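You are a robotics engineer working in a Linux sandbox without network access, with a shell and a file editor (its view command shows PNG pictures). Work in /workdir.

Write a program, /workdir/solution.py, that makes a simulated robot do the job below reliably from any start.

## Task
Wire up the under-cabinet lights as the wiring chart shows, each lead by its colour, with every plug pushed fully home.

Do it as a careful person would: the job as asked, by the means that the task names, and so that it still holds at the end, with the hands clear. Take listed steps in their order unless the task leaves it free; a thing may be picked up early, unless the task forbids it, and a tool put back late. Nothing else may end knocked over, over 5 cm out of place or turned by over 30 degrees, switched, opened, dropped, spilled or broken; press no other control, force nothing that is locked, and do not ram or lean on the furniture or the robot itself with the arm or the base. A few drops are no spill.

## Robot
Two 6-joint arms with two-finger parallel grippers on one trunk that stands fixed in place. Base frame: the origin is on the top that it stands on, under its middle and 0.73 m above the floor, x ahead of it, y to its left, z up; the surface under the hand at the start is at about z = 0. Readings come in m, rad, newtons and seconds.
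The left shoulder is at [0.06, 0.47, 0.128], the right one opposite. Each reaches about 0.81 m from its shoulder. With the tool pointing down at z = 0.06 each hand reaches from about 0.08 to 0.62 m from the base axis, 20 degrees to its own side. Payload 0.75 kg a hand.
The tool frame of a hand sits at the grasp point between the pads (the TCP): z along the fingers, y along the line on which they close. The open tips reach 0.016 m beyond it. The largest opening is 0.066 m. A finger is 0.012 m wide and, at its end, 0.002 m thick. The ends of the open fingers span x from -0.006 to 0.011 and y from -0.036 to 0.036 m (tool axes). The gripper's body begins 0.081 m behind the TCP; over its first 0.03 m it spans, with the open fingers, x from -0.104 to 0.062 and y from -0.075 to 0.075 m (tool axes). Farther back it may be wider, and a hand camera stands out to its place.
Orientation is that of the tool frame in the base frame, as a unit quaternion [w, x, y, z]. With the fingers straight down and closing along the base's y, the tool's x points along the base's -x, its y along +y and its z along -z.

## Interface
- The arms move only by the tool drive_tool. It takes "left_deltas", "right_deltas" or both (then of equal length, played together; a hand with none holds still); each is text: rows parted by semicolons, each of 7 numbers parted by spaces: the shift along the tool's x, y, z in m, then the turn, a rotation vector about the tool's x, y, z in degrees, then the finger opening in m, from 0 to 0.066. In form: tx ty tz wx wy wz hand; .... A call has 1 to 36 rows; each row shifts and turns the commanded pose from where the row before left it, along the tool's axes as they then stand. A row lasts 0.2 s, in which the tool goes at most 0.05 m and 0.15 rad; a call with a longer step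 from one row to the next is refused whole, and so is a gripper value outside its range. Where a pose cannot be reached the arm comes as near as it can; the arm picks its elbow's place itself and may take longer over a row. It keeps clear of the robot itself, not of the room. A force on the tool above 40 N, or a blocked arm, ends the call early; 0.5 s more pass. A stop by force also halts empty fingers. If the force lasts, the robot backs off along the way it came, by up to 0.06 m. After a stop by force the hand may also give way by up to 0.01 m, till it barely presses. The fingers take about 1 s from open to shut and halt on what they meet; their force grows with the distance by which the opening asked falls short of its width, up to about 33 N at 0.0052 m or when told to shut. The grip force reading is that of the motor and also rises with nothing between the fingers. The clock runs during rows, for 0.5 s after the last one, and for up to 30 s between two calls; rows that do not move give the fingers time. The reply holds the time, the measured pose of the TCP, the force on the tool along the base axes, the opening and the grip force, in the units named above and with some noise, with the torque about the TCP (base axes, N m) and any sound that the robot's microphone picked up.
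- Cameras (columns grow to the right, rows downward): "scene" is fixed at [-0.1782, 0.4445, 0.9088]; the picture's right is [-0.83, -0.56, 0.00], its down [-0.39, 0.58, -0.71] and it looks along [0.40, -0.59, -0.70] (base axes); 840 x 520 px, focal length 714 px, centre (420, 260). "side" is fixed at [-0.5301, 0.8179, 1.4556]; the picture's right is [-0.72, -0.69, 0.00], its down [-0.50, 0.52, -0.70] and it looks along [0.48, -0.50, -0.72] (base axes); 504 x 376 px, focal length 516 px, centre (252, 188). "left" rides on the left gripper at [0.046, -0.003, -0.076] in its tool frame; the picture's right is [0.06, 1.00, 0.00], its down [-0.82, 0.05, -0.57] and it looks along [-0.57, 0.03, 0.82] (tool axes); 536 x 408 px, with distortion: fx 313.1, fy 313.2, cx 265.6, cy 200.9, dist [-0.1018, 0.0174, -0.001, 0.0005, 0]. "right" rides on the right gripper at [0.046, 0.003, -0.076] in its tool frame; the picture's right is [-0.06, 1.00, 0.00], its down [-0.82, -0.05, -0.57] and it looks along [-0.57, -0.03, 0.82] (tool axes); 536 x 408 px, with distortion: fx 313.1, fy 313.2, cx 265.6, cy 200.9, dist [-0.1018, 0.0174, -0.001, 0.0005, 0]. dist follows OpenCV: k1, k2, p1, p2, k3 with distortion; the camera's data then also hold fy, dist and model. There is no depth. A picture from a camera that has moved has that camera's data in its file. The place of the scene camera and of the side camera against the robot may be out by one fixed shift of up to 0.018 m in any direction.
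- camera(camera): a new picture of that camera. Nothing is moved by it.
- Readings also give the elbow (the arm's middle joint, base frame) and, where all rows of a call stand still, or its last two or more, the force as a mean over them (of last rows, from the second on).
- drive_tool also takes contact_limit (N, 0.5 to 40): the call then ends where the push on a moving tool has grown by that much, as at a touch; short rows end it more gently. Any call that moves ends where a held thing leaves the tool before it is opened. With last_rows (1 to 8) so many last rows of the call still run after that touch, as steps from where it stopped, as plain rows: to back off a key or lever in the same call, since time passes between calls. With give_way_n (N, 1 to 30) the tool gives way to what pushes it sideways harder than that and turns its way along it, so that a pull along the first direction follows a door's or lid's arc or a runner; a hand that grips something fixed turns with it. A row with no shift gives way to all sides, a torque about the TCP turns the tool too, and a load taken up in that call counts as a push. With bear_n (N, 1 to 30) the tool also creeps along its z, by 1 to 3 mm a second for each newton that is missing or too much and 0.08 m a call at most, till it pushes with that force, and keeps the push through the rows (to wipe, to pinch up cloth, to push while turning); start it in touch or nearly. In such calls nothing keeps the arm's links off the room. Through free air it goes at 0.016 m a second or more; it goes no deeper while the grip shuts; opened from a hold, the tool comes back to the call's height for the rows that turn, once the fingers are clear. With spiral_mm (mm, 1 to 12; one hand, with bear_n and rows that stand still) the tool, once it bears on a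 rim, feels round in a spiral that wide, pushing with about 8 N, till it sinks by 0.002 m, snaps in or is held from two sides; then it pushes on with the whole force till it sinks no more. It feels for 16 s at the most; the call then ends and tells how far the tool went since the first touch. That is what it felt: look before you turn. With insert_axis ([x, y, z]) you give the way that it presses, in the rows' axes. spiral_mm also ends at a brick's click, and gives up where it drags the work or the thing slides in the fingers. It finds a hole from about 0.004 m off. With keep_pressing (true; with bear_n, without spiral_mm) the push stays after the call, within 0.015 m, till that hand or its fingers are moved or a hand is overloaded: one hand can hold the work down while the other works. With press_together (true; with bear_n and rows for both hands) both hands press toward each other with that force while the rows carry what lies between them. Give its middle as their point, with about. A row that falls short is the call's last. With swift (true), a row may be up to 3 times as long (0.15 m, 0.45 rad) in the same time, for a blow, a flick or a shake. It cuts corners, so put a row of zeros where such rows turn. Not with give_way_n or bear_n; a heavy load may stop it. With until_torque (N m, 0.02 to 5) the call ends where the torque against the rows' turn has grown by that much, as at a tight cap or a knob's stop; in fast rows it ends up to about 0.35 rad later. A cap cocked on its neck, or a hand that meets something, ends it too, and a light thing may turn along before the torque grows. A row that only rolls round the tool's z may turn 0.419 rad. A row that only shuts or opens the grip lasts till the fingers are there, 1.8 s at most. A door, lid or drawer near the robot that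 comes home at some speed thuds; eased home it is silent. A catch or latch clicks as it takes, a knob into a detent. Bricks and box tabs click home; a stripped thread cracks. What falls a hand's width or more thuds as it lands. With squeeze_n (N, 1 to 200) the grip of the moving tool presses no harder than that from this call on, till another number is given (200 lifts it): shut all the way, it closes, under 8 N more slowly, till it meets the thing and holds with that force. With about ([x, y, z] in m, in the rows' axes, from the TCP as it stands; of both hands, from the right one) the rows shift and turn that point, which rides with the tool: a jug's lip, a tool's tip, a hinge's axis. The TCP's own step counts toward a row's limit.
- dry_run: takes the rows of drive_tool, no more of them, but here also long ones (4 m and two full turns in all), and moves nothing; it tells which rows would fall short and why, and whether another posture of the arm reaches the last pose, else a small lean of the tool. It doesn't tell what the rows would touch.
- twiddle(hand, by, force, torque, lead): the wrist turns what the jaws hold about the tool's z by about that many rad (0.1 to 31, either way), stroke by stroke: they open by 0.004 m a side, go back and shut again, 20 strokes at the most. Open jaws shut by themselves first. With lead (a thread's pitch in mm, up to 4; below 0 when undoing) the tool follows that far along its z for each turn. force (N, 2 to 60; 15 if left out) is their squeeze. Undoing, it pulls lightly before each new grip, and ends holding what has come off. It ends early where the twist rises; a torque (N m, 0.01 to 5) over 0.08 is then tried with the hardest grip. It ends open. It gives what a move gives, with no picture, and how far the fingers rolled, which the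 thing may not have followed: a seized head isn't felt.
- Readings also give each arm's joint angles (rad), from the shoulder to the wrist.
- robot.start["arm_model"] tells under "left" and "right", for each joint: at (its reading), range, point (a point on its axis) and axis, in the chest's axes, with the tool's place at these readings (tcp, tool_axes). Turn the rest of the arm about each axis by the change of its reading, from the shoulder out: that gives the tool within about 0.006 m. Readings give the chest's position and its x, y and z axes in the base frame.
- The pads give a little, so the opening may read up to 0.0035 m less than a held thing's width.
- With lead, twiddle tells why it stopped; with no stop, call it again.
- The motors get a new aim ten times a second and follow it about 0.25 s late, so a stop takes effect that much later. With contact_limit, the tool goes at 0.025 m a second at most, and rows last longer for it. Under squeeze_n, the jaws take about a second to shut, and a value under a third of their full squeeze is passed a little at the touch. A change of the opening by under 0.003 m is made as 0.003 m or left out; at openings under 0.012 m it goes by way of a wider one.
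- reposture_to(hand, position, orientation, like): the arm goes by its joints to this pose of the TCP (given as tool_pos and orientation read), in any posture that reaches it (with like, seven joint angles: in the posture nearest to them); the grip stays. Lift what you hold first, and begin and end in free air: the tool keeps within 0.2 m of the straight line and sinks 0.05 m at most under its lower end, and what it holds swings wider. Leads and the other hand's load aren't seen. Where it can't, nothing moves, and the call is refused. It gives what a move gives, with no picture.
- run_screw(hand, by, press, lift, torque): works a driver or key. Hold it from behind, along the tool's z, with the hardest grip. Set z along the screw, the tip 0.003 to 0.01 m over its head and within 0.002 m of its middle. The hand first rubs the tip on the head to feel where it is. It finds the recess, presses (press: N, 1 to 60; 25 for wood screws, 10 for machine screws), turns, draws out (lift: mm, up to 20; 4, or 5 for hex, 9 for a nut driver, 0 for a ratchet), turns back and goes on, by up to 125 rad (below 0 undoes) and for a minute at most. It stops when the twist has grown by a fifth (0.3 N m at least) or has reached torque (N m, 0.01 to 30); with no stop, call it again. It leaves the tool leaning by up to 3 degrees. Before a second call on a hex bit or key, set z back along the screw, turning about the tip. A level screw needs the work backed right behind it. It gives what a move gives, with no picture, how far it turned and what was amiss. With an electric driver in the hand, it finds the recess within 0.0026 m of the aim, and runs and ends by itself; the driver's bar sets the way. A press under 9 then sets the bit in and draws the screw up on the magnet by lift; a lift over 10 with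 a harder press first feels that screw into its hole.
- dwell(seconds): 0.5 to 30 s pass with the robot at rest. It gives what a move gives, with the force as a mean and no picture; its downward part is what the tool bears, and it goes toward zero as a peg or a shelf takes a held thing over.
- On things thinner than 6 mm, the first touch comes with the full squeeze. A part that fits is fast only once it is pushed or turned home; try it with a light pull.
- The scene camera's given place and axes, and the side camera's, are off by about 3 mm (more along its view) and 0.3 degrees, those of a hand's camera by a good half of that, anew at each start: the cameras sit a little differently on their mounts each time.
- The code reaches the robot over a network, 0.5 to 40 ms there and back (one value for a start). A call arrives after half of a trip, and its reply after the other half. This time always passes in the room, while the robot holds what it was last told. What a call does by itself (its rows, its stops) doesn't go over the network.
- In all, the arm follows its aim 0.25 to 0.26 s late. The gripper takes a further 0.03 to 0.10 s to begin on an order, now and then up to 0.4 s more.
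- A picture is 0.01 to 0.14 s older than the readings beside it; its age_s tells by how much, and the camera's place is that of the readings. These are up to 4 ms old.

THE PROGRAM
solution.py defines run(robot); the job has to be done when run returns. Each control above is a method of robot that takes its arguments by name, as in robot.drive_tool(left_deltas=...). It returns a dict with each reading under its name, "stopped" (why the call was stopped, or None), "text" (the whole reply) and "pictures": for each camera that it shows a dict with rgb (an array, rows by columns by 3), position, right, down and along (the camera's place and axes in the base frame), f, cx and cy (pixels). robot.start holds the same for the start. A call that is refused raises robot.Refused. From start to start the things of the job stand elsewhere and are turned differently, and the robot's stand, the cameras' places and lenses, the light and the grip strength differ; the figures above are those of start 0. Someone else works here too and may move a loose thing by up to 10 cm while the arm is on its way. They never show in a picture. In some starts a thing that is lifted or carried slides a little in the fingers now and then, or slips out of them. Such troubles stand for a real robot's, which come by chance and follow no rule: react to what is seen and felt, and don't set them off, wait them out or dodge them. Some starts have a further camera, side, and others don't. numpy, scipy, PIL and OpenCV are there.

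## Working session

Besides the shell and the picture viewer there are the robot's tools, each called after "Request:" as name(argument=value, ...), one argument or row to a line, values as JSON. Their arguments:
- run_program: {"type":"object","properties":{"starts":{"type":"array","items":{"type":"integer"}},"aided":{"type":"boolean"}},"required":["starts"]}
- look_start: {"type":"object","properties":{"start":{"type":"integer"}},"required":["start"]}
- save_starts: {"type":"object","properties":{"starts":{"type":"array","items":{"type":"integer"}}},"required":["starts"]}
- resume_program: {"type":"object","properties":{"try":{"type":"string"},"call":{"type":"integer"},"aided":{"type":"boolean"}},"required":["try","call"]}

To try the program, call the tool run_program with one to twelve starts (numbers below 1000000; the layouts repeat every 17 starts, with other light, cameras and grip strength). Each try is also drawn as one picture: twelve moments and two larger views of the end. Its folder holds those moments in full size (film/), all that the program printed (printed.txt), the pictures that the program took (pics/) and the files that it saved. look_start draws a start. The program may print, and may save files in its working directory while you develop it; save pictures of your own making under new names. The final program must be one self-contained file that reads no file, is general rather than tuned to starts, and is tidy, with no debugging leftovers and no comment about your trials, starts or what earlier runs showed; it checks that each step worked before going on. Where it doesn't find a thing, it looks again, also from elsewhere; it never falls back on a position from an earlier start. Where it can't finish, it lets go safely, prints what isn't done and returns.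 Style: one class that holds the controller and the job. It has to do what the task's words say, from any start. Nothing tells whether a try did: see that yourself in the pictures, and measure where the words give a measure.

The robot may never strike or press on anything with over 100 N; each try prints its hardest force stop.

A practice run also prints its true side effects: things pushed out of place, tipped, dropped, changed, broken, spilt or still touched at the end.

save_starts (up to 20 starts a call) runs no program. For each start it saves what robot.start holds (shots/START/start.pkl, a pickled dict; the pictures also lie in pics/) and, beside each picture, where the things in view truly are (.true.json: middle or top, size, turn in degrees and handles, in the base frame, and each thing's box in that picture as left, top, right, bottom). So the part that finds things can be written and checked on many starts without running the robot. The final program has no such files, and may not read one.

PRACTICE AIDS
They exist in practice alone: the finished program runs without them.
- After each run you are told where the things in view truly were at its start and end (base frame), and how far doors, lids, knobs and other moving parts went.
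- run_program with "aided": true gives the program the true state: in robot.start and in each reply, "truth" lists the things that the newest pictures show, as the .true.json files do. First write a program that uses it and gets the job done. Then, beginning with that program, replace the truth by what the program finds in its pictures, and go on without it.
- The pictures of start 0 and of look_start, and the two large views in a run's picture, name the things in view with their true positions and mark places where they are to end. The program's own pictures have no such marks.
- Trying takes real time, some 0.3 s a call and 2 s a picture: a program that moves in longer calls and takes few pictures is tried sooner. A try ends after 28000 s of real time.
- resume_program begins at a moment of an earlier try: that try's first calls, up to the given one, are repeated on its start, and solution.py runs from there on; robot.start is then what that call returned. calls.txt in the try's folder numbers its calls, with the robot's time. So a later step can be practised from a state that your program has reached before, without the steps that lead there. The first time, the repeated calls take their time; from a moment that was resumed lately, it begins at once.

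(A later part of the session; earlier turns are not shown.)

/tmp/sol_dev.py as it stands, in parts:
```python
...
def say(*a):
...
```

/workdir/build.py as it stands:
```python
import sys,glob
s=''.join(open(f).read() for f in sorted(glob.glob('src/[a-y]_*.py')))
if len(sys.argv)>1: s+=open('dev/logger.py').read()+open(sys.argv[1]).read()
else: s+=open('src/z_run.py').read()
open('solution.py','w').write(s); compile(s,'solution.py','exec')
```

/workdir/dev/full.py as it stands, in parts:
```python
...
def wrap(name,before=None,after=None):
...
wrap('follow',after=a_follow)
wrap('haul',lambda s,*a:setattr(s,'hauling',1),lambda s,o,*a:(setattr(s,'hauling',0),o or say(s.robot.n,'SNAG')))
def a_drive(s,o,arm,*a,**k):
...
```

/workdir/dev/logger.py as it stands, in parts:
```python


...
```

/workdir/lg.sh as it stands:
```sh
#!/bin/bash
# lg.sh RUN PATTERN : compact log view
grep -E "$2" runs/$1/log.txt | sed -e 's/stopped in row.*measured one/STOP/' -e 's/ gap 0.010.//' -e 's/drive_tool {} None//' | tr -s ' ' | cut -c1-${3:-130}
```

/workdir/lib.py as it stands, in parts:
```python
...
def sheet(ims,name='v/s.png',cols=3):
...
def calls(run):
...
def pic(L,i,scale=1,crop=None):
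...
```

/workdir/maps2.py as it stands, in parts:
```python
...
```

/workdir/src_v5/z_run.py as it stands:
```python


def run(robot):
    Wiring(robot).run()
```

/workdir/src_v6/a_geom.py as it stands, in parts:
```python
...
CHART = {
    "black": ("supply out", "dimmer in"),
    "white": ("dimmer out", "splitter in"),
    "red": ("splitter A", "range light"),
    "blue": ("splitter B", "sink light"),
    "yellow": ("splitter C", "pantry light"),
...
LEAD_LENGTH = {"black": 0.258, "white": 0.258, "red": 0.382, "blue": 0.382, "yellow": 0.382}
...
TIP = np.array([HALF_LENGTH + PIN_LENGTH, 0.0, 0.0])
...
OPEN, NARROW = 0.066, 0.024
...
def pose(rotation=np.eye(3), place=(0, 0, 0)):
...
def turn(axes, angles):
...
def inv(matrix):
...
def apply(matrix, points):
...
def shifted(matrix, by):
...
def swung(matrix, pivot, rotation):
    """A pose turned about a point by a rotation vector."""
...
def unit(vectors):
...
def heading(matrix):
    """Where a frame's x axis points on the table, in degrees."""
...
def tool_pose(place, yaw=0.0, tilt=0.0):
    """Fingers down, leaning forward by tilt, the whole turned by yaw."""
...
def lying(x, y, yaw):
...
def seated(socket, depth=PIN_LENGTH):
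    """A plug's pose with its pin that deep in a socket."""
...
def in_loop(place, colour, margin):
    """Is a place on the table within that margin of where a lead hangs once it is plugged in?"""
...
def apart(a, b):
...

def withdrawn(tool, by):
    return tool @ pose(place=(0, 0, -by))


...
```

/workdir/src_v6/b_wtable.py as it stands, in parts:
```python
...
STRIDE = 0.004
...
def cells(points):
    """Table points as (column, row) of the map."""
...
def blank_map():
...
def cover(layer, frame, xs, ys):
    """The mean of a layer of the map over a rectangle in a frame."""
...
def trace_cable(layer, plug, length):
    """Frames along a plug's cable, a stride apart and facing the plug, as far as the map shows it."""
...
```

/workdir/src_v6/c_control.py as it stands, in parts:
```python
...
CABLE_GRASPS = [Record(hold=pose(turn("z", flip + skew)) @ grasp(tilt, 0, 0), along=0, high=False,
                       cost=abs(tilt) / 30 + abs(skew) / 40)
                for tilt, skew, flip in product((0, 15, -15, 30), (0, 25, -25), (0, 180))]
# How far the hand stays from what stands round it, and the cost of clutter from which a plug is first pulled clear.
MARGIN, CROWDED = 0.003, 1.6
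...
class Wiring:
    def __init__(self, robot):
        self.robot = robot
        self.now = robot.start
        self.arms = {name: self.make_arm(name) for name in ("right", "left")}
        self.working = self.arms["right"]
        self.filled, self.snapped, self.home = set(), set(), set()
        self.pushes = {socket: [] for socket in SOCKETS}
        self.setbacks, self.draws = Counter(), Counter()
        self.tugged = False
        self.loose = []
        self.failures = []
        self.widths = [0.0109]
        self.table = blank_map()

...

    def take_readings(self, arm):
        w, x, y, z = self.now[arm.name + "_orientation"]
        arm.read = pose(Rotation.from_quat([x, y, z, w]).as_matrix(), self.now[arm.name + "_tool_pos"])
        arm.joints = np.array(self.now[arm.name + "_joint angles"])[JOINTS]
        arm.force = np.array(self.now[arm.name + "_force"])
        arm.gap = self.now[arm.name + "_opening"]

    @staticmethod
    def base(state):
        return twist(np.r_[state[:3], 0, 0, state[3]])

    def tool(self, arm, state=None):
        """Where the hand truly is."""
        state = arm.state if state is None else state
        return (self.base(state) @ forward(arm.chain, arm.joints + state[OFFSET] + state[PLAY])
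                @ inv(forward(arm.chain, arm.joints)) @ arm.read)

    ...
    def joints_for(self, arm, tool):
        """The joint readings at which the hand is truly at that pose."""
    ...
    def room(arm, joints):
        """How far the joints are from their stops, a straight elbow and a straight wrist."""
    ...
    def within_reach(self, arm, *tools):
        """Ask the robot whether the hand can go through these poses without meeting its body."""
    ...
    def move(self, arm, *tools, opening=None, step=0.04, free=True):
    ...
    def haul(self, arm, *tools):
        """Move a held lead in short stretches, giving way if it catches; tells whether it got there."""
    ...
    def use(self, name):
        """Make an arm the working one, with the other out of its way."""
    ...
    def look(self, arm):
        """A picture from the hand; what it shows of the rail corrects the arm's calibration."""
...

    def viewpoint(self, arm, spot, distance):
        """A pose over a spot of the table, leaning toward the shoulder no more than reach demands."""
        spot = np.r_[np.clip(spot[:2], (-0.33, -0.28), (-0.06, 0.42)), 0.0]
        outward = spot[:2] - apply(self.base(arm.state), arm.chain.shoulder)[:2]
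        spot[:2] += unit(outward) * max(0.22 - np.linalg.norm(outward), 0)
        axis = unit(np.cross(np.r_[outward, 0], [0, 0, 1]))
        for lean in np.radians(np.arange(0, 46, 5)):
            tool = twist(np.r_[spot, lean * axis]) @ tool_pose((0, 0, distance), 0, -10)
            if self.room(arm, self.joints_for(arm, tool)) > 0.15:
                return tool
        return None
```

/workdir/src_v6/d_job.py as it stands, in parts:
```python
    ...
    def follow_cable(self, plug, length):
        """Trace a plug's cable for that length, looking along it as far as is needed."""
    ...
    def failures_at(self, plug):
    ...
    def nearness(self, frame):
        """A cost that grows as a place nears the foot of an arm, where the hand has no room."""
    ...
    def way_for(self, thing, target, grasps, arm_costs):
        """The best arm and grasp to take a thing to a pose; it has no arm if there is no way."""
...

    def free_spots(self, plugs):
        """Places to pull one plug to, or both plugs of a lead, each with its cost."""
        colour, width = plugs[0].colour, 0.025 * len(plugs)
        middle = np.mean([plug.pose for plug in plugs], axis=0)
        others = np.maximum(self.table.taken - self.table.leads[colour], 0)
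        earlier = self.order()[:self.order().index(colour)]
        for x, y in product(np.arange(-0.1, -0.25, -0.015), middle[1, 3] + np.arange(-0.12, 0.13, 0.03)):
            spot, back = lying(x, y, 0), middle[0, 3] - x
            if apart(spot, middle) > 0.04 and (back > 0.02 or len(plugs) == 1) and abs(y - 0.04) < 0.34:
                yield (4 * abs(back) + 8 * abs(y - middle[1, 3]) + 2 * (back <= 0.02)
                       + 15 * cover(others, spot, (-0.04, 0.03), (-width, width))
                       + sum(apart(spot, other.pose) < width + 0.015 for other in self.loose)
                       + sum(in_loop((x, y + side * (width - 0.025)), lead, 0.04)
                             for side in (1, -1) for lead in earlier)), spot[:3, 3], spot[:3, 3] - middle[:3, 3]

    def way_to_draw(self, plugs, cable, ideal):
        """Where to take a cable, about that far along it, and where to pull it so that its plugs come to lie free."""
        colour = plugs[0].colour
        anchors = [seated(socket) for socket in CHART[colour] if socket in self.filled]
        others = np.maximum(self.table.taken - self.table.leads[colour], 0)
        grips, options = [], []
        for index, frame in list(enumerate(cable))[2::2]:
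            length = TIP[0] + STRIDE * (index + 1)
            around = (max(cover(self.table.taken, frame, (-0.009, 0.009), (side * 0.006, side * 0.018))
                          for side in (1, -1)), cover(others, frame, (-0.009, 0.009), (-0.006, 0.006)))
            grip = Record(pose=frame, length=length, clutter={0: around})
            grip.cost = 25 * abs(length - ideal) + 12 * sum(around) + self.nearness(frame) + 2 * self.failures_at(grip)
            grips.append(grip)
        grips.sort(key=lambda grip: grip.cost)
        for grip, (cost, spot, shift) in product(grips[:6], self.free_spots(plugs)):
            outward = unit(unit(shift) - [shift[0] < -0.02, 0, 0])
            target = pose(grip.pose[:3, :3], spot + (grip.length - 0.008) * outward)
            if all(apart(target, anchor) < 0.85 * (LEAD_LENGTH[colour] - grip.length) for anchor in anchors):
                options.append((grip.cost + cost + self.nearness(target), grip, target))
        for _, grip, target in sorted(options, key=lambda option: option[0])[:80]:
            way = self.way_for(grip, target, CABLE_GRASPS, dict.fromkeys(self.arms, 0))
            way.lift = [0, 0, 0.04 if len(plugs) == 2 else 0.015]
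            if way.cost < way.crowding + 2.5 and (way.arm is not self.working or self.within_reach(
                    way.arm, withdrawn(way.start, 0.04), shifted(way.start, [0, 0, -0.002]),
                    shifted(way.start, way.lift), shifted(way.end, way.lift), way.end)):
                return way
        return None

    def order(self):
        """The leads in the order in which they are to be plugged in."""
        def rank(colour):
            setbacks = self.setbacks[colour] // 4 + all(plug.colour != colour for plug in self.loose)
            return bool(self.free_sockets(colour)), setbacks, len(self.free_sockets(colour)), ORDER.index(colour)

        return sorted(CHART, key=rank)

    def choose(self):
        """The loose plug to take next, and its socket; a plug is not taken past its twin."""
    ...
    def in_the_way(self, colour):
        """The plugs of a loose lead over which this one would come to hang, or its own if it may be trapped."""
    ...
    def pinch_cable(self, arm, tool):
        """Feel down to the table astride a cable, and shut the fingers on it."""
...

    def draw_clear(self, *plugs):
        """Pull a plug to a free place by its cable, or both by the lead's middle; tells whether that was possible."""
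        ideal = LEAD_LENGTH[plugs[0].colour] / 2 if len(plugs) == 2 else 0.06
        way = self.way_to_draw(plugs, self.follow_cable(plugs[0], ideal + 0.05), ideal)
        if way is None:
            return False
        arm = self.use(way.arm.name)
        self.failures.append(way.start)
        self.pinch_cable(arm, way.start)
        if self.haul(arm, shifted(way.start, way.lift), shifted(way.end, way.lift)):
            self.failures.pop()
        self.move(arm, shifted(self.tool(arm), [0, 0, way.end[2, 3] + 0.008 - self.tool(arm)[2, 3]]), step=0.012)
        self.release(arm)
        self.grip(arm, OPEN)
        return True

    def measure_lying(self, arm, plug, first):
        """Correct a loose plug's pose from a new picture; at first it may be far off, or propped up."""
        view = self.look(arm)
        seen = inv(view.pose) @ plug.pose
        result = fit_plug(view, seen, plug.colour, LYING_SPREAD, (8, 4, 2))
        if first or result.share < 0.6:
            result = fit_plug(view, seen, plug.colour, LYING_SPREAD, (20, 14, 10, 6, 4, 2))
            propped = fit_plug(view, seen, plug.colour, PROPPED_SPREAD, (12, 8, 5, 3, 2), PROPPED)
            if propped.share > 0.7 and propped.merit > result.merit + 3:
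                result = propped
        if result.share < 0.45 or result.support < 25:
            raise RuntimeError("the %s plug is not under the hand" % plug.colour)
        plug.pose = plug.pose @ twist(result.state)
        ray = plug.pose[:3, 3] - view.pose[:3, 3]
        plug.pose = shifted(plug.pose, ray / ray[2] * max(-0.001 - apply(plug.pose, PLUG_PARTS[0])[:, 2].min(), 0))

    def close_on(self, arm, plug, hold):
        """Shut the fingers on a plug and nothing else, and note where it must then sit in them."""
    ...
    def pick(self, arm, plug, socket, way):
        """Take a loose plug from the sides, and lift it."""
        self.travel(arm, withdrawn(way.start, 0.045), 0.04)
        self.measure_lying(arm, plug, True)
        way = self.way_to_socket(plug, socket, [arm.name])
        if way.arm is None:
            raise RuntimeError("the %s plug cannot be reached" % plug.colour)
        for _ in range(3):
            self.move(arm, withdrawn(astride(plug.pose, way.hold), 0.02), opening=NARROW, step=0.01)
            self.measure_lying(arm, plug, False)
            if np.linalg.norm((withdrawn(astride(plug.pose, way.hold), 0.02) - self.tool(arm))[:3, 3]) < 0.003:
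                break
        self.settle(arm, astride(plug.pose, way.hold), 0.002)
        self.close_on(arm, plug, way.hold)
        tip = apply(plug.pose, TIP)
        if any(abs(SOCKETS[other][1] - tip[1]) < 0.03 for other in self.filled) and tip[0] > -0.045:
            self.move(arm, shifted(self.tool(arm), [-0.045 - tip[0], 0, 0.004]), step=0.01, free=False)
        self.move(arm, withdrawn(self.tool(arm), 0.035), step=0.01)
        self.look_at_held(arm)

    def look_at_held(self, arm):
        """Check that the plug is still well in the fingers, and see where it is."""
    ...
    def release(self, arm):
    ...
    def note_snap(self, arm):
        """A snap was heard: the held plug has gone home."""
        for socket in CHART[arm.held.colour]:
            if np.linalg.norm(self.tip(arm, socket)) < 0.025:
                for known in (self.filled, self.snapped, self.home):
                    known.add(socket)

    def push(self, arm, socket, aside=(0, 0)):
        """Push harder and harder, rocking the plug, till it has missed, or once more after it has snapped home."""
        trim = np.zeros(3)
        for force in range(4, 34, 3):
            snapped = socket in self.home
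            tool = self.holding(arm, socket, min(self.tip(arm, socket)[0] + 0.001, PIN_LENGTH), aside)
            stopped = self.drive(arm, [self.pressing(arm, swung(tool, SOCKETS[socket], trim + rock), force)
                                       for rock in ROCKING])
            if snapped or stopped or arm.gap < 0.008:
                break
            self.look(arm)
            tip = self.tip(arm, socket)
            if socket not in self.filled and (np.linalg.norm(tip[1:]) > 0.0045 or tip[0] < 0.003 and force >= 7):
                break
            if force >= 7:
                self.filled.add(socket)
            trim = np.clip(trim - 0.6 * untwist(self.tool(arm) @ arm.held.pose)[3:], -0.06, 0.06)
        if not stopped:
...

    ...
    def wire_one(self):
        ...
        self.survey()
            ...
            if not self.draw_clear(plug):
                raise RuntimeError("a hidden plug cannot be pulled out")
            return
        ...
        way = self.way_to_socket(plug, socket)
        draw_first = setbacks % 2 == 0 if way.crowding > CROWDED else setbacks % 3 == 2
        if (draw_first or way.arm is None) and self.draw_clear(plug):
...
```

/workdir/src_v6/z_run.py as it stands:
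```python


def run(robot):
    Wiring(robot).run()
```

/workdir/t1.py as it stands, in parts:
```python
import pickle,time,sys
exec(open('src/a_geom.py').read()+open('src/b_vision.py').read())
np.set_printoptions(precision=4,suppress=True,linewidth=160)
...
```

```bash
cd /workdir && python3 - <<'EOF'
import re
def sub(path, old, new):
    s=open(path).read(); assert s.count(old)==1,(path,old,s.count(old)); open(path,'w').write(s.replace(old,new))
def between(path,a,b,new):
    s=open(path).read(); i=s.index(a); j=s.index(b,i) if b else len(s); open(path,'w').write(s[:i]+new+s[j:])
C,D,A='src/c_control.py','src/d_job.py','src/a_geom.py'
between(C,'    def viewpoint(self',None,'''    def viewpoint(self, arm, spot, distance):
        """A pose from which the hand looks down on a spot of the table."""
        spot = np.r_[np.clip(spot[:2], (-0.33, -0.28), (-0.06, 0.42)), 0.0]
        outward = spot[:2] - apply(self.base(arm.state), arm.chain.shoulder)[:2]
        spot[:2] += unit(outward) * max(0.22 - np.linalg.norm(outward), 0)
        return self.leaned(arm, tool_pose(spot + [0, 0, distance], 0, -10), spot)
''')
sub(C,'''    @staticmethod
    def deltas(arm, path):''','''    def leaned(self, arm, tool, pivot):
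        """A pose, leaning about a point toward the shoulder no more than reach demands; None if that fails."""
        axis = unit(np.cross(pivot - apply(self.base(arm.state), arm.chain.shoulder), [0, 0, 1]))
        for lean in np.radians(np.arange(0, 46, 5)):
            if self.room(arm, self.joints_for(arm, swung(tool, pivot, lean * axis))) > 0.15:
                return swung(tool, pivot, lean * axis)
        return None

    @staticmethod
    def deltas(arm, path):''')
between(D,'    def free_spots(self','    def order(self)','''    def free_spots(self, plugs, length):
        """Places to lay one plug, or both plugs of a lead, with that much cable behind; each with its cost."""
        colour, width = plugs[0].colour, 0.025 * len(plugs)
        middle = np.mean([plug.pose for plug in plugs], axis=0)
        others = cv2.GaussianBlur(np.maximum(self.table.taken - self.table.leads[colour], 0), (0, 0), 3)
        earlier = self.order()[:self.order().index(colour)]
        for x, y, yaw in product(np.arange(-0.1, -0.24, -0.018), np.arange(-0.28, 0.37, 0.02), (0, -25, 25)):
            spot = lying(x, y, yaw)
            yield (4 * abs(x + 0.1) + 6 * abs(y - middle[1, 3]) + abs(yaw) / 100
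                   + 15 * cover(others, spot, (-0.04, 0.03), (-width, width))
                   + 8 * cover(others, spot, (-length, -0.04), (-width, width))
                   + sum(apart(spot, other.pose) < width + 0.015 for other in self.loose if other.colour != colour)
                   + sum(in_loop(place, lead, 0.035) for lead in earlier
                         for place in apply(spot, [(0, width - 0.025, 0), (0, 0.025 - width, 0)]))), spot

    def cable_grips(self, plug, cable, ideal):
        """The best places to pinch a plug's cable, about that far along it."""
        others = np.maximum(self.table.taken - self.table.leads[plug.colour], 0)
        grips = []
        for index, frame in list(enumerate(cable))[2::2]:
            length = TIP[0] + STRIDE * (index + 1)
            around = (max(cover(self.table.taken, frame, (-0.009, 0.009), (side * 0.006, side * 0.018))
                          for side in (1, -1)), cover(others, frame, (-0.009, 0.009), (-0.006, 0.006)))
            grip = Record(pose=frame, length=length, clutter={0: around})
            grip.cost = 25 * abs(length - ideal) + 12 * sum(around) + self.nearness(frame) + 2 * self.failures_at(grip)
            grips.append(grip)
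        return sorted(grips, key=lambda grip: grip.cost)[:6]

    def way_to_shift(self, plugs, cable, ideal):
        """Where to pinch a cable, how to peel it off the table till its plugs hang, and where to lay it again."""
        colour = plugs[0].colour
        middle = np.mean([plug.pose[:3, 3] for plug in plugs], axis=0)
        anchors = [seated(socket)[:3, 3] for socket in CHART[colour] if socket in self.filled]
        options = []
        for grip, (cost, spot) in product(self.cable_grips(plugs[0], cable, ideal), list(self.free_spots(plugs, ideal))):
            longer = max(grip.length, (len(plugs) - 1) * LEAD_LENGTH[colour] - grip.length)
            side = np.sign(np.cross(middle - grip.pose[:3, 3], plugs[0].pose[:3, 3] - middle)[2])
            target = spot @ pose(turn("z", 90 * side), (0.008 - longer, 0, 0))
            tops = np.array([(min(middle[0], -0.06), middle[1], 0), apply(spot, [0.06, 0, 0])]) + [0, 0, longer + 0.05]
            for anchor in anchors:
                tops[0] = tethered(tops[0], anchor, 0.85 * (LEAD_LENGTH[colour] - grip.length))
            if all(np.linalg.norm(place - anchor) < 0.85 * (LEAD_LENGTH[colour] - grip.length)
                   for place, anchor in product((tops[1], target[:3, 3]), anchors)):
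                cost += grip.cost + self.nearness(target) + abs(heading(inv(grip.pose) @ target)) / 150
                options.append((cost, grip, target, tops))
        for _, grip, target, tops in sorted(options, key=lambda option: option[0])[:150]:
            way = self.way_for(grip, target, CABLE_GRASPS, dict.fromkeys(self.arms, 0))
            if way.cost < way.crowding + 2.5:
                over_start, over_end = (self.leaned(way.arm, pose(end[:3, :3], top), top)
                                        for end, top in zip((way.start, way.end), tops))
                way.up = [shifted(way.start, [0, 0, 0.03]), over_start, over_end]
                if over_start is not None and over_end is not None and (
                        way.arm is not self.working or self.within_reach(
                            way.arm, withdrawn(way.start, 0.04), shifted(way.start, [0, 0, -0.002]), *way.up, way.end)):
                    return way
        return None

''')
between(D,'    def draw_clear(self','    def measure_lying(self','''    def shift_clear(self, *plugs):
        """Lift a plug to a free place by its cable, or both by the lead's middle; tells whether there was a way."""
        ideal = LEAD_LENGTH[plugs[0].colour] / 2 if len(plugs) == 2 else 0.06
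        way = self.way_to_shift(plugs, self.follow_cable(plugs[0], ideal + 0.05), ideal)
        if way is None:
            return False
        arm = self.use(way.arm.name)
        self.failures.append(way.start)
        self.pinch_cable(arm, way.start)
        end = way.start
        if self.haul(arm, *way.up):
            self.failures.pop()
            end = way.end
        self.move(arm, shifted(end, [0, 0, 0.03]), shifted(end, [0, 0, 0.008]), step=0.016)
        self.release(arm)
        self.grip(arm, OPEN)
        return True

''')
s=open(D).read().replace('draw_clear','shift_clear').replace('self.draws','self.shifts').replace('draw_first','shift_first').replace('cannot be pulled out','cannot be lifted out'); open(D,'w').write(s)
s=open(C).read().replace('self.draws','self.shifts').replace('first pulled clear','first lifted clear'); open(C,'w').write(s)
sub(A,'''def withdrawn(tool, by):''','''def tethered(place, anchor, length):
    """The nearest place at the same height that is within that length of the anchor."""
    outward = (place - anchor) * [1, 1, 0]
    radius = np.sqrt(max(length ** 2 - (place[2] - anchor[2]) ** 2, 0))
    return place - unit(outward) * max(np.linalg.norm(outward) - radius, 0)


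def withdrawn(tool, by):''')
sub(D,'''            for known in (self.filled, self.snapped, self.home):
                known.discard(socket)
            self.pushes[socket].clear()
            return None
''','''            self.note_empty(socket)
            return None
''')
sub(D,'''    def push(self, arm, socket, aside=(0, 0)):''','''    def note_empty(self, socket):
        for known in (self.filled, self.snapped, self.home):
            known.discard(socket)
        self.pushes[socket].clear()

    def push(self, arm, socket, aside=(0, 0)):''')
sub(D,'''        self.close_on(arm, plug, way.hold)
        self.look(arm)
        self.push(arm, socket)
''','''        try:
            self.close_on(arm, plug, way.hold)
        finally:
            if arm.gap < 0.008 and measured is None:
                self.note_empty(socket)
        self.look(arm)
        self.push(arm, socket)
''')
s=open('dev/full.py').read().replace('way_to_draw','way_to_shift').replace('draw_clear','shift_clear')
s=s.replace("wrap('haul',lambda s,*a:setattr(s,'hauling',1),lambda s,o,*a:(setattr(s,'hauling',0),o or say(s.robot.n,'SNAG')))",
"wrap('haul',lambda s,*a:setattr(s,'hauling',1),lambda s,o,*a:(setattr(s,'hauling',0),o or say(s.robot.n,'SNAG'),len(a)==4 and (say(s.robot.n,'TOP'),s.robot.camera(camera='scene'))))")
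open('dev/full.py','w').write(s)
EOF
cat > t48.py <<'EOF'
from lib import *
def load(run):
    f=sorted(glob.glob(f'runs/{run}/map_*_d.png'))
    if not f: return None,None
    m=int(f[0].split('_')[-2]); ns=sorted(int(f.split('_')[-1][:-4]) for f in glob.glob(f'runs/{run}/state_*'))
    w=Wiring.__new__(Wiring); vars(w).update(pickle.load(open(f'runs/{run}/state_{min(n for n in ns if n>m)}.pkl','rb')))
    raw=cv2.imread(f[0]); im=raw[::-1,::-1].astype(np.float32); t=blank_map()
    for c,rgb in dict(red=(0,0,255),blue=(255,0,0),yellow=(0,255,255),white=(255,255,255),black=(0,0,0)).items():
        t.leads[c]=(np.abs(im-rgb).max(2)<60).astype(np.float32)
    t.taken=np.minimum(sum(t.leads.values()),1); w.table=t; w.within_reach=lambda *a:True; w.shifts=Counter()
    if not hasattr(w,'setbacks'): w.setbacks=Counter()
    return w,np.ascontiguousarray(raw[::-1,::-1])
ims=[]
for run in sys.argv[1:]:
    w,im=load(run)
    if w is None: continue
    p,s=w.choose(); ob=w.in_the_way(p.colour)
    if not ob: print(run,'none'); continue
    ideal=LEAD_LENGTH[ob[0].colour]/2
    t=time.time(); c=trace_cable(w.table.leads[ob[0].colour],ob[0].pose,ideal+.05); x=w.way_to_shift(ob,c,ideal)
    if x is None: print(run,'impossible'); continue
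    print(run,ob[0].colour,x.arm.name,'%.1f'%x.cost,x.start[:3,3],x.end[:3,3],[ (u[:3,3].round(2).tolist(),round(np.degrees(np.arccos(-u[2,2])))) for u in x.up[1:]],'%.1f s'%(time.time()-t))
    pts=[tuple(cells(u[:3,3]).round().astype(int).tolist()) for u in x.up+[x.end]]
    for a,b in zip(pts,pts[1:]): cv2.arrowedLine(im,a,b,(255,0,255),1,tipLength=.05)
    ims.append(cv2.resize(im[::-1,::-1][:450,110:830],None,fx=.6,fy=.6,interpolation=cv2.INTER_AREA))
sheet(ims)
EOF
python3 t48.py 015_start134 015_start139 015_start142 015_start148 015_start152 013_start119 013_start120 013_start121 013_start124 013_start126 013_start127 013_start129 013_start132 013_start135
```

```text
015_start134 yellow right 0.7 [-0.2346 -0.2138  0.016 ] [-0.3834 -0.0434  0.016 ] [([-0.09, -0.12, 0.25], 0), ([-0.13, -0.04, 0.26], 0)] 0.6 s
015_start139 yellow right 0.5 [-0.2295 -0.2077  0.0177] [-0.395   0.0207  0.0177] [([-0.07, -0.12, 0.24], 15), ([-0.15, 0.02, 0.25], 15)] 0.5 s
015_start142 yellow right 0.0 [-0.3178 -0.0894  0.016 ] [-0.377  -0.0363  0.016 ] [([-0.14, -0.07, 0.24], 0), ([-0.13, -0.04, 0.25], 0)] 0.6 s
015_start148 yellow right 0.0 [-0.2546 -0.1492  0.016 ] [-0.4229 -0.0441  0.016 ] [([-0.08, -0.15, 0.28], 0), ([-0.17, -0.17, 0.28], 0)] 0.6 s
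015_start152 yellow right 0.2 [-0.261  -0.0766  0.016 ] [-0.385  -0.0963  0.016 ] [([-0.08, -0.1, 0.25], 0), ([-0.13, -0.1, 0.26], 0)] 0.6 s
013_start119 yellow right 0.0 [-0.3182 -0.0466  0.016 ] [-0.3759 -0.0176  0.016 ] [([-0.14, -0.07, 0.24], 0), ([-0.15, -0.13, 0.25], 0)] 0.5 s
013_start120 yellow right 0.0 [-0.3088 -0.0463  0.016 ] [-0.3759 -0.0376  0.016 ] [([-0.14, -0.12, 0.24], 0), ([-0.15, -0.15, 0.25], 0)] 0.5 s
013_start121 yellow right 0.8 [-0.21   -0.0029  0.016 ] [-0.413  -0.0363  0.016 ] [([-0.06, -0.04, 0.24], 0), ([-0.17, -0.04, 0.25], 0)] 0.5 s
013_start124 yellow right 0.0 [-0.2262 -0.1025  0.016 ] [-0.377  -0.0363  0.016 ] [([-0.06, -0.07, 0.24], 0), ([-0.13, -0.04, 0.25], 0)] 0.5 s
013_start126 yellow right 0.0 [-0.227  -0.0798  0.016 ] [-0.377  -0.0563  0.016 ] [([-0.06, -0.11, 0.24], 0), ([-0.13, -0.06, 0.25], 0)] 0.5 s
013_start127 yellow right 0.2 [-0.2126  0.005   0.016 ] [-0.377  -0.0363  0.016 ] [([-0.06, -0.04, 0.24], 0), ([-0.13, -0.04, 0.25], 0)] 0.5 s
013_start129 yellow right 0.0 [-0.3276 -0.0683  0.016 ] [-0.4049  0.0159  0.016 ] [([-0.16, -0.09, 0.28], 0), ([-0.15, -0.11, 0.28], 0)] 0.5 s
013_start132 yellow right 0.0 [-0.2031 -0.0627  0.016 ] [-0.3759 -0.0376  0.016 ] [([-0.06, -0.14, 0.24], 0), ([-0.15, -0.15, 0.25], 0)] 0.5 s
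013_start135 yellow right 0.0 [-0.2626 -0.0844  0.016 ] [-0.377  -0.0963  0.016 ] [([-0.08, -0.1, 0.24], 0), ([-0.13, -0.1, 0.25], 0)] 0.5 s
```

View /workdir/v/s.png

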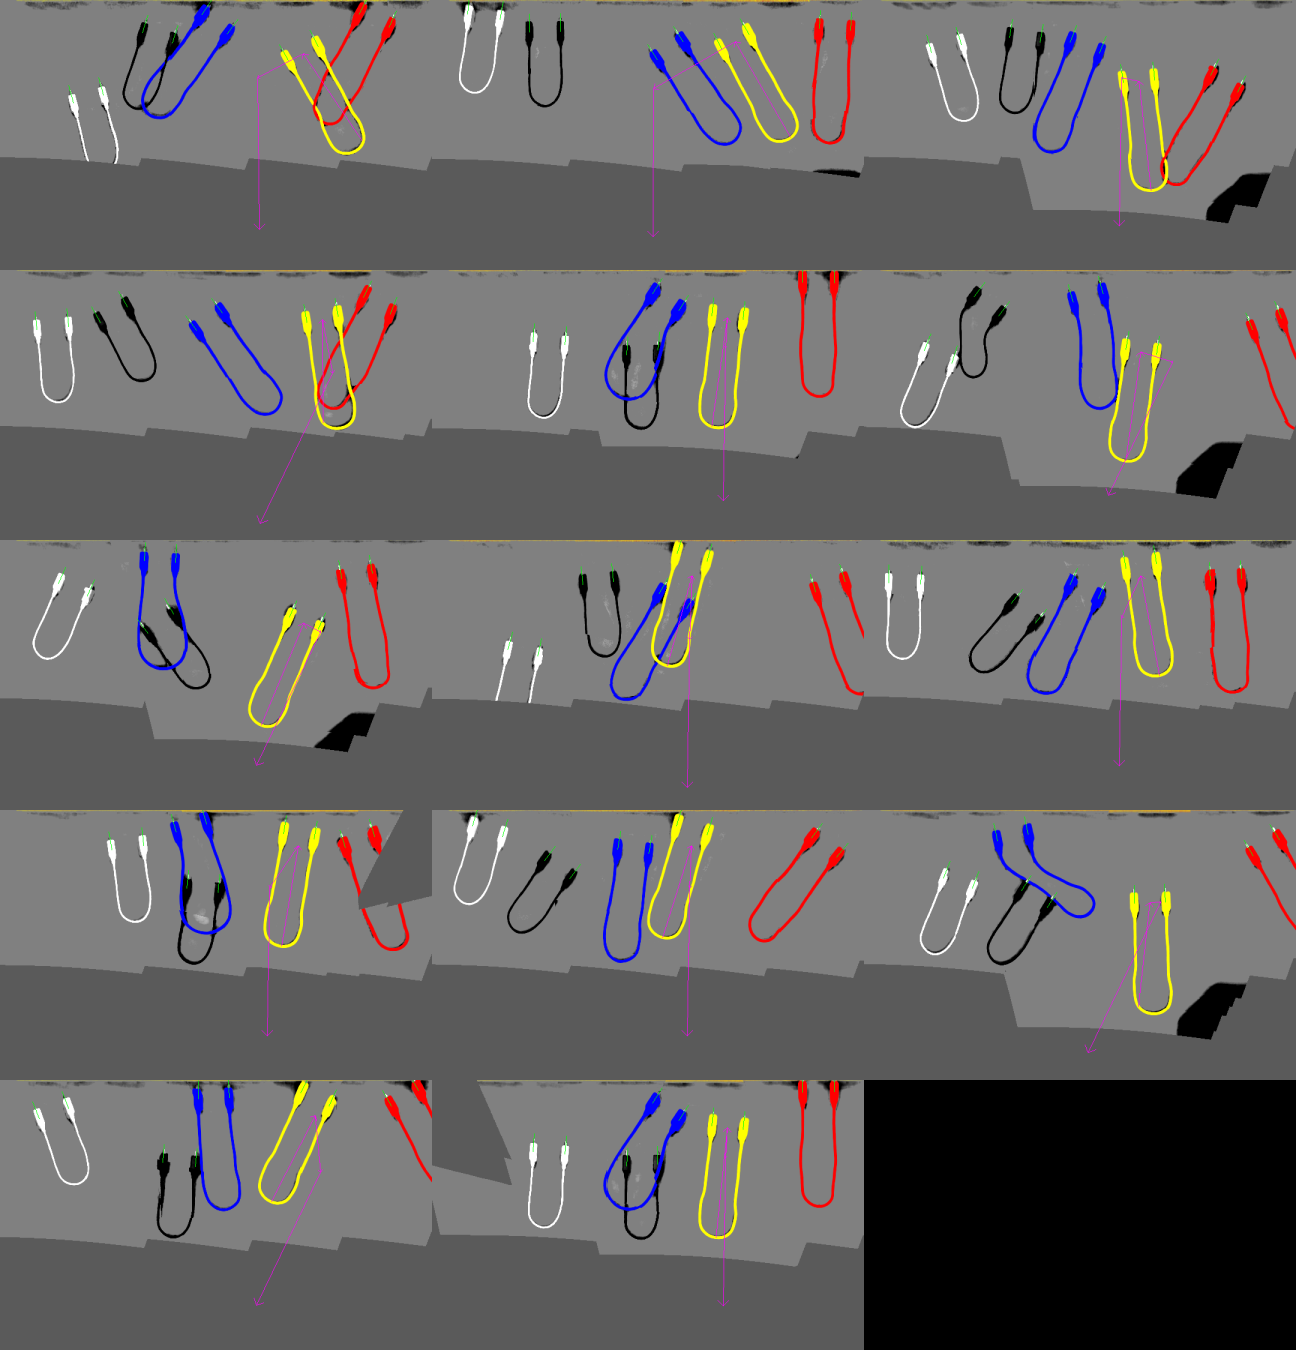

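```bash
cd /workdir && cat dev/full.py > dev/short.py && cat >> dev/short.py <<'EOF'
class Enough(Exception): pass
def _stop(s,*a): raise Enough()
Wiring.look_closely=_stop
EOF
python3 build.py dev/short.py
```

```text
(no output)
```

Request:
run_program(
  starts=[134,139,152],
  aided=true,
)

```text
start 134: the program ran to its end; ended at 220 s after 133 calls; force stops 0; side effects: none; picture: runs/016_start134/film.png
truly, at the start (base frame, m): black lead middle [0.319, -0.082, 0.003]; black plug middle [0.399, -0.08, 0.006], turned -108.0 degrees; black plug middle [0.384, -0.13, 0.006], turned -107.0 degrees; white lead middle [0.214, -0.01, 0.003]; white plug middle [0.281, 0.035, 0.006], turned -75.0 degrees; white plug middle [0.294, -0.015, 0.006], turned -75.0 degrees; red lead middle [0.321, -0.416, 0.003]; red plug middle [0.429, -0.441, 0.006], turned -119.0 degrees; red plug middle [0.408, -0.491, 0.006], turned -115.0 degrees; blue lead middle [0.325, -0.135, 0.003]; blue plug middle [0.428, -0.179, 0.006], turned -127.0 degrees; blue plug middle [0.397, -0.221, 0.006], turned -127.0 degrees; yellow lead middle [0.268, -0.399, 0.005]; yellow plug middle [0.353, -0.323, 0.006], turned -60.0 degrees; yellow plug middle [0.376, -0.373, 0.006], turned -63.0 degrees; hot water header middle [0.409, 0.527, 0.026], turned -90.0 degrees
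truly, at the end (base frame, m): black lead middle [0.271, -0.095, 0.003]; black plug middle [0.346, -0.059, 0.006], turned -87.0 degrees; black plug middle [0.348, -0.126, 0.006], turned -88.0 degrees; white lead middle [0.214, -0.01, 0.003]; white plug middle [0.281, 0.035, 0.006], turned -75.0 degrees; white plug middle [0.294, -0.015, 0.006], turned -75.0 degrees; red lead middle [0.348, -0.349, 0.002]; red plug middle [0.433, -0.418, 0.006], turned -144.0 degrees; red plug middle [0.396, -0.454, 0.006], turned -146.0 degrees; blue lead middle [0.147, -0.192, 0.003]; blue plug middle [0.259, -0.164, 0.006], turned -92.0 degrees; blue plug middle [0.252, -0.231, 0.006], turned -90.0 degrees; yellow lead middle [0.15, -0.275, 0.002]; yellow plug middle [0.257, -0.29, 0.006], turned -108.0 degrees; yellow plug middle [0.255, -0.311, 0.006], turned -98.0 degrees; blue handled valve middle [0.314, 0.3, 0.03], turned -102.0 degrees
Not done: the black lead is not plugged into 'supply out'.
Not done: the black lead is not plugged into 'dimmer in'.
Not done: the white lead is not plugged into 'dimmer out'.
Not done: the white lead is not plugged into 'splitter in'.
Not done: the red lead is not plugged into 'splitter A'.
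Not done: the blue lead is not plugged into 'splitter B'.
Not done: the yellow lead is not plugged into 'splitter C'.
Not done: the blue lead is not plugged into 'sink light'.
Not done: the red lead is not plugged into 'range light'.
Not done: the yellow lead is not plugged into 'pantry light'.
in wire_one
    self.look_closely(plug)
    ~~~~~~~~~~~~~~~~~^^^^^^
  File "solution.py", line 1771, in _stop
    def _stop(s,*a): raise Enough()
                     ^^^^^^^^^^^^^^
<run_path>.Enough

start 139: the program ran to its end; ended at 164 s after 98 calls; force stops 0; side effects: none; picture: runs/016_start139/film.png
truly, at the start (base frame, m): black lead middle [0.325, 0.018, 0.003]; black plug middle [0.401, 0.045, 0.006], turned -89.0 degrees; black plug middle [0.402, -0.007, 0.006], turned -89.0 degrees; white lead middle [0.347, 0.132, 0.003]; white plug middle [0.427, 0.145, 0.006], turned -99.0 degrees; white plug middle [0.418, 0.094, 0.006], turned -99.0 degrees; red lead middle [0.294, -0.458, 0.002]; red plug middle [0.405, -0.438, 0.006], turned -93.0 degrees; red plug middle [0.403, -0.49, 0.006], turned -93.0 degrees; blue lead middle [0.279, -0.25, 0.002]; blue plug middle [0.355, -0.167, 0.006], turned -56.0 degrees; blue plug middle [0.384, -0.21, 0.006], turned -56.0 degrees; yellow lead middle [0.287, -0.351, 0.002]; yellow plug middle [0.371, -0.276, 0.006], turned -62.0 degrees; yellow plug middle [0.396, -0.321, 0.006], turned -62.0 degrees; copper hammer arrester middle [0.465, 0.349, 0.05], turned -90.0 degrees
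truly, at the end (base frame, m): black lead middle [0.325, 0.018, 0.003]; black plug middle [0.401, 0.045, 0.006], turned -89.0 degrees; black plug middle [0.402, -0.007, 0.006], turned -89.0 degrees; white lead middle [0.347, 0.132, 0.003]; white plug middle [0.427, 0.145, 0.006], turned -99.0 degrees; white plug middle [0.418, 0.094, 0.006], turned -99.0 degrees; red lead middle [0.294, -0.458, 0.002]; red plug middle [0.405, -0.438, 0.006], turned -93.0 degrees; red plug middle [0.403, -0.49, 0.006], turned -93.0 degrees; blue lead middle [0.149, -0.246, 0.002]; blue plug middle [0.261, -0.216, 0.006], turned -90.0 degrees; blue plug middle [0.255, -0.279, 0.006], turned -89.0 degrees; yellow lead middle [0.148, -0.138, 0.002]; yellow plug middle [0.251, -0.117, 0.006], turned -96.0 degrees; yellow plug middle [0.263, -0.173, 0.006], turned -95.0 degrees; blue handled valve middle [0.314, 0.35, 0.03], turned -102.0 degrees
Not done: the black lead is not plugged into 'supply out'.
Not done: the black lead is not plugged into 'dimmer in'.
Not done: the white lead is not plugged into 'dimmer out'.
Not done: the white lead is not plugged into 'splitter in'.
Not done: the red lead is not plugged into 'splitter A'.
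Not done: the blue lead is not plugged into 'splitter B'.
Not done: the yellow lead is not plugged into 'splitter C'.
Not done: the blue lead is not plugged into 'sink light'.
Not done: the red lead is not plugged into 'range light'.
Not done: the yellow lead is not plugged into 'pantry light'.
in wire_one
    self.look_closely(plug)
    ~~~~~~~~~~~~~~~~~^^^^^^
  File "solution.py", line 1771, in _stop
    def _stop(s,*a): raise Enough()
                     ^^^^^^^^^^^^^^
<run_path>.Enough

start 152: the program ran to its end; ended at 259 s after 148 calls; force stops 0; side effects: none; picture: runs/016_start152/film.png
truly, at the start (base frame, m): black lead middle [0.236, -0.141, 0.003]; black plug middle [0.313, -0.117, 0.006], turned -91.0 degrees; black plug middle [0.312, -0.169, 0.006], turned -91.0 degrees; white lead middle [0.254, 0.018, 0.003]; white plug middle [0.333, 0.038, 0.006], turned -94.0 degrees; white plug middle [0.329, -0.014, 0.006], turned -94.0 degrees; red lead middle [0.322, -0.436, 0.002]; red plug middle [0.432, -0.411, 0.006], turned -90.0 degrees; red plug middle [0.432, -0.463, 0.006], turned -90.0 degrees; blue lead middle [0.306, -0.132, 0.006]; blue plug middle [0.415, -0.16, 0.006], turned -123.0 degrees; blue plug middle [0.386, -0.203, 0.006], turned -123.0 degrees; yellow lead middle [0.266, -0.273, 0.002]; yellow plug middle [0.377, -0.259, 0.006], turned -96.0 degrees; yellow plug middle [0.372, -0.311, 0.006], turned -96.0 degrees; copper hammer arrester middle [0.465, 0.349, 0.05], turned -90.0 degrees
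truly, at the end (base frame, m): black lead middle [0.178, -0.083, 0.003]; black plug middle [0.25, -0.05, 0.006], turned -90.0 degrees; black plug middle [0.259, -0.105, 0.006], turned -85.0 degrees; white lead middle [0.254, 0.018, 0.003]; white plug middle [0.333, 0.038, 0.006], turned -94.0 degrees; white plug middle [0.329, -0.014, 0.006], turned -94.0 degrees; red lead middle [0.322, -0.436, 0.002]; red plug middle [0.432, -0.411, 0.006], turned -90.0 degrees; red plug middle [0.432, -0.463, 0.006], turned -90.0 degrees; blue lead middle [0.134, -0.156, 0.004]; blue plug middle [0.255, -0.183, 0.006], turned -118.0 degrees; blue plug middle [0.199, -0.236, 0.006], turned -128.0 degrees; yellow lead middle [0.148, -0.283, 0.002]; yellow plug middle [0.26, -0.255, 0.006], turned -90.0 degrees; yellow plug middle [0.255, -0.314, 0.006], turned -89.0 degrees; blue handled valve middle [0.314, 0.35, 0.03], turned -102.0 degrees
Not done: the black lead is not plugged into 'supply out'.
Not done: the black lead is not plugged into 'dimmer in'.
Not done: the white lead is not plugged into 'dimmer out'.
Not done: the white lead is not plugged into 'splitter in'.
Not done: the red lead is not plugged into 'splitter A'.
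Not done: the blue lead is not plugged into 'splitter B'.
Not done: the yellow lead is not plugged into 'splitter C'.
Not done: the blue lead is not plugged into 'sink light'.
Not done: the red lead is not plugged into 'range light'.
Not done: the yellow lead is not plugged into 'pantry light'.
in wire_one
    self.look_closely(plug)
    ~~~~~~~~~~~~~~~~~^^^^^^
  File "solution.py", line 1771, in _stop
    def _stop(s,*a): raise Enough()
                     ^^^^^^^^^^^^^^
<run_path>.Enough
```

```bash
cd /workdir; for r in 134 139 152; do ./lg.sh 016_start$r "DRAW|TOP|TROUBLE|SNAG" 150; done; python3 maps2.py 0.6 3 016_start134:0:999 016_start139:0:999 016_start152:0:999; cp v/s.png v/m.png; python3 - <<'EOF'
from lib import *
ims=[]
for r in (134,139,152):
    L=calls(f'016_start{r}')
    for i,e in enumerate(L[:-1]):
        if e[0]=='camera' and e[1]['camera']=='scene': ims.append(pic(L,i,.75,(150,0,780,420)))
sheet(ims)
EOF
```

```text
21 DRAW yellow (-78,-141,27) cable 243 ideal 191 [-241.5 -210.7 16.0] -> [-375.4 -43.4 16.0] right tilt 0 [3.4 1.6 10.0] cost 0.6 crowd 0.0
46 TOP
60 DRAW blue (-57,11,-36) cable 243 ideal 191 [-192.3 139.2 16.0] -> [-377.0 43.7 16.0] right tilt 0 [-3.7 0.0 10.0] cost 0.1 crowd 0.1
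81 TOP
101 DRAW black (-20,67,24) cable 179 ideal 129 [-137.2 40.7 16.0] -> [-223.0 136.3 16.0] right tilt 0 [3.7 0.0 10.0] cost 0.0 crowd 0.0
122 TOP
20 DRAW yellow (-58,-139,30) cable 243 ideal 191 [-225.5 -209.6 16.0] -> [-375.4 36.6 16.0] right tilt 0 [3.4 1.6 10.0] cost 0.6 crowd 0.0
43 TOP
59 DRAW blue (-70,-29,33) cable 243 ideal 191 [-236.3 -111.1 16.0] -> [-377.0 -56.3 16.0] right tilt 0 [-3.7 0.0 10.0] cost 0.0 crowd 0.0
83 TOP
18 DRAW yellow (-83,-129,-6) cable 243 ideal 191 [-262.5 -84.5 16.0] -> [-377.0 -96.3 16.0] right tilt 0 [-3.7 0.0 10.0] cost 0.0 crowd 0.0
37 TOP
53 DRAW blue (-68,-22,-33) cable 243 ideal 191 [-215.0 51.3 17.7] -> [-411.0 0.7 17.7] right tilt -15 [-0.7 0.0 11.7] cost 0.5 crowd 0.0
73 TOP
103 DRAW black (-142,13,0) cable 179 ideal 129 [-262.4 48.2 17.7] -> [-321.0 100.7 17.7] right tilt -15 [-0.7 0.0 11.7] cost 0.5 crowd 0.0
119 TOP
```

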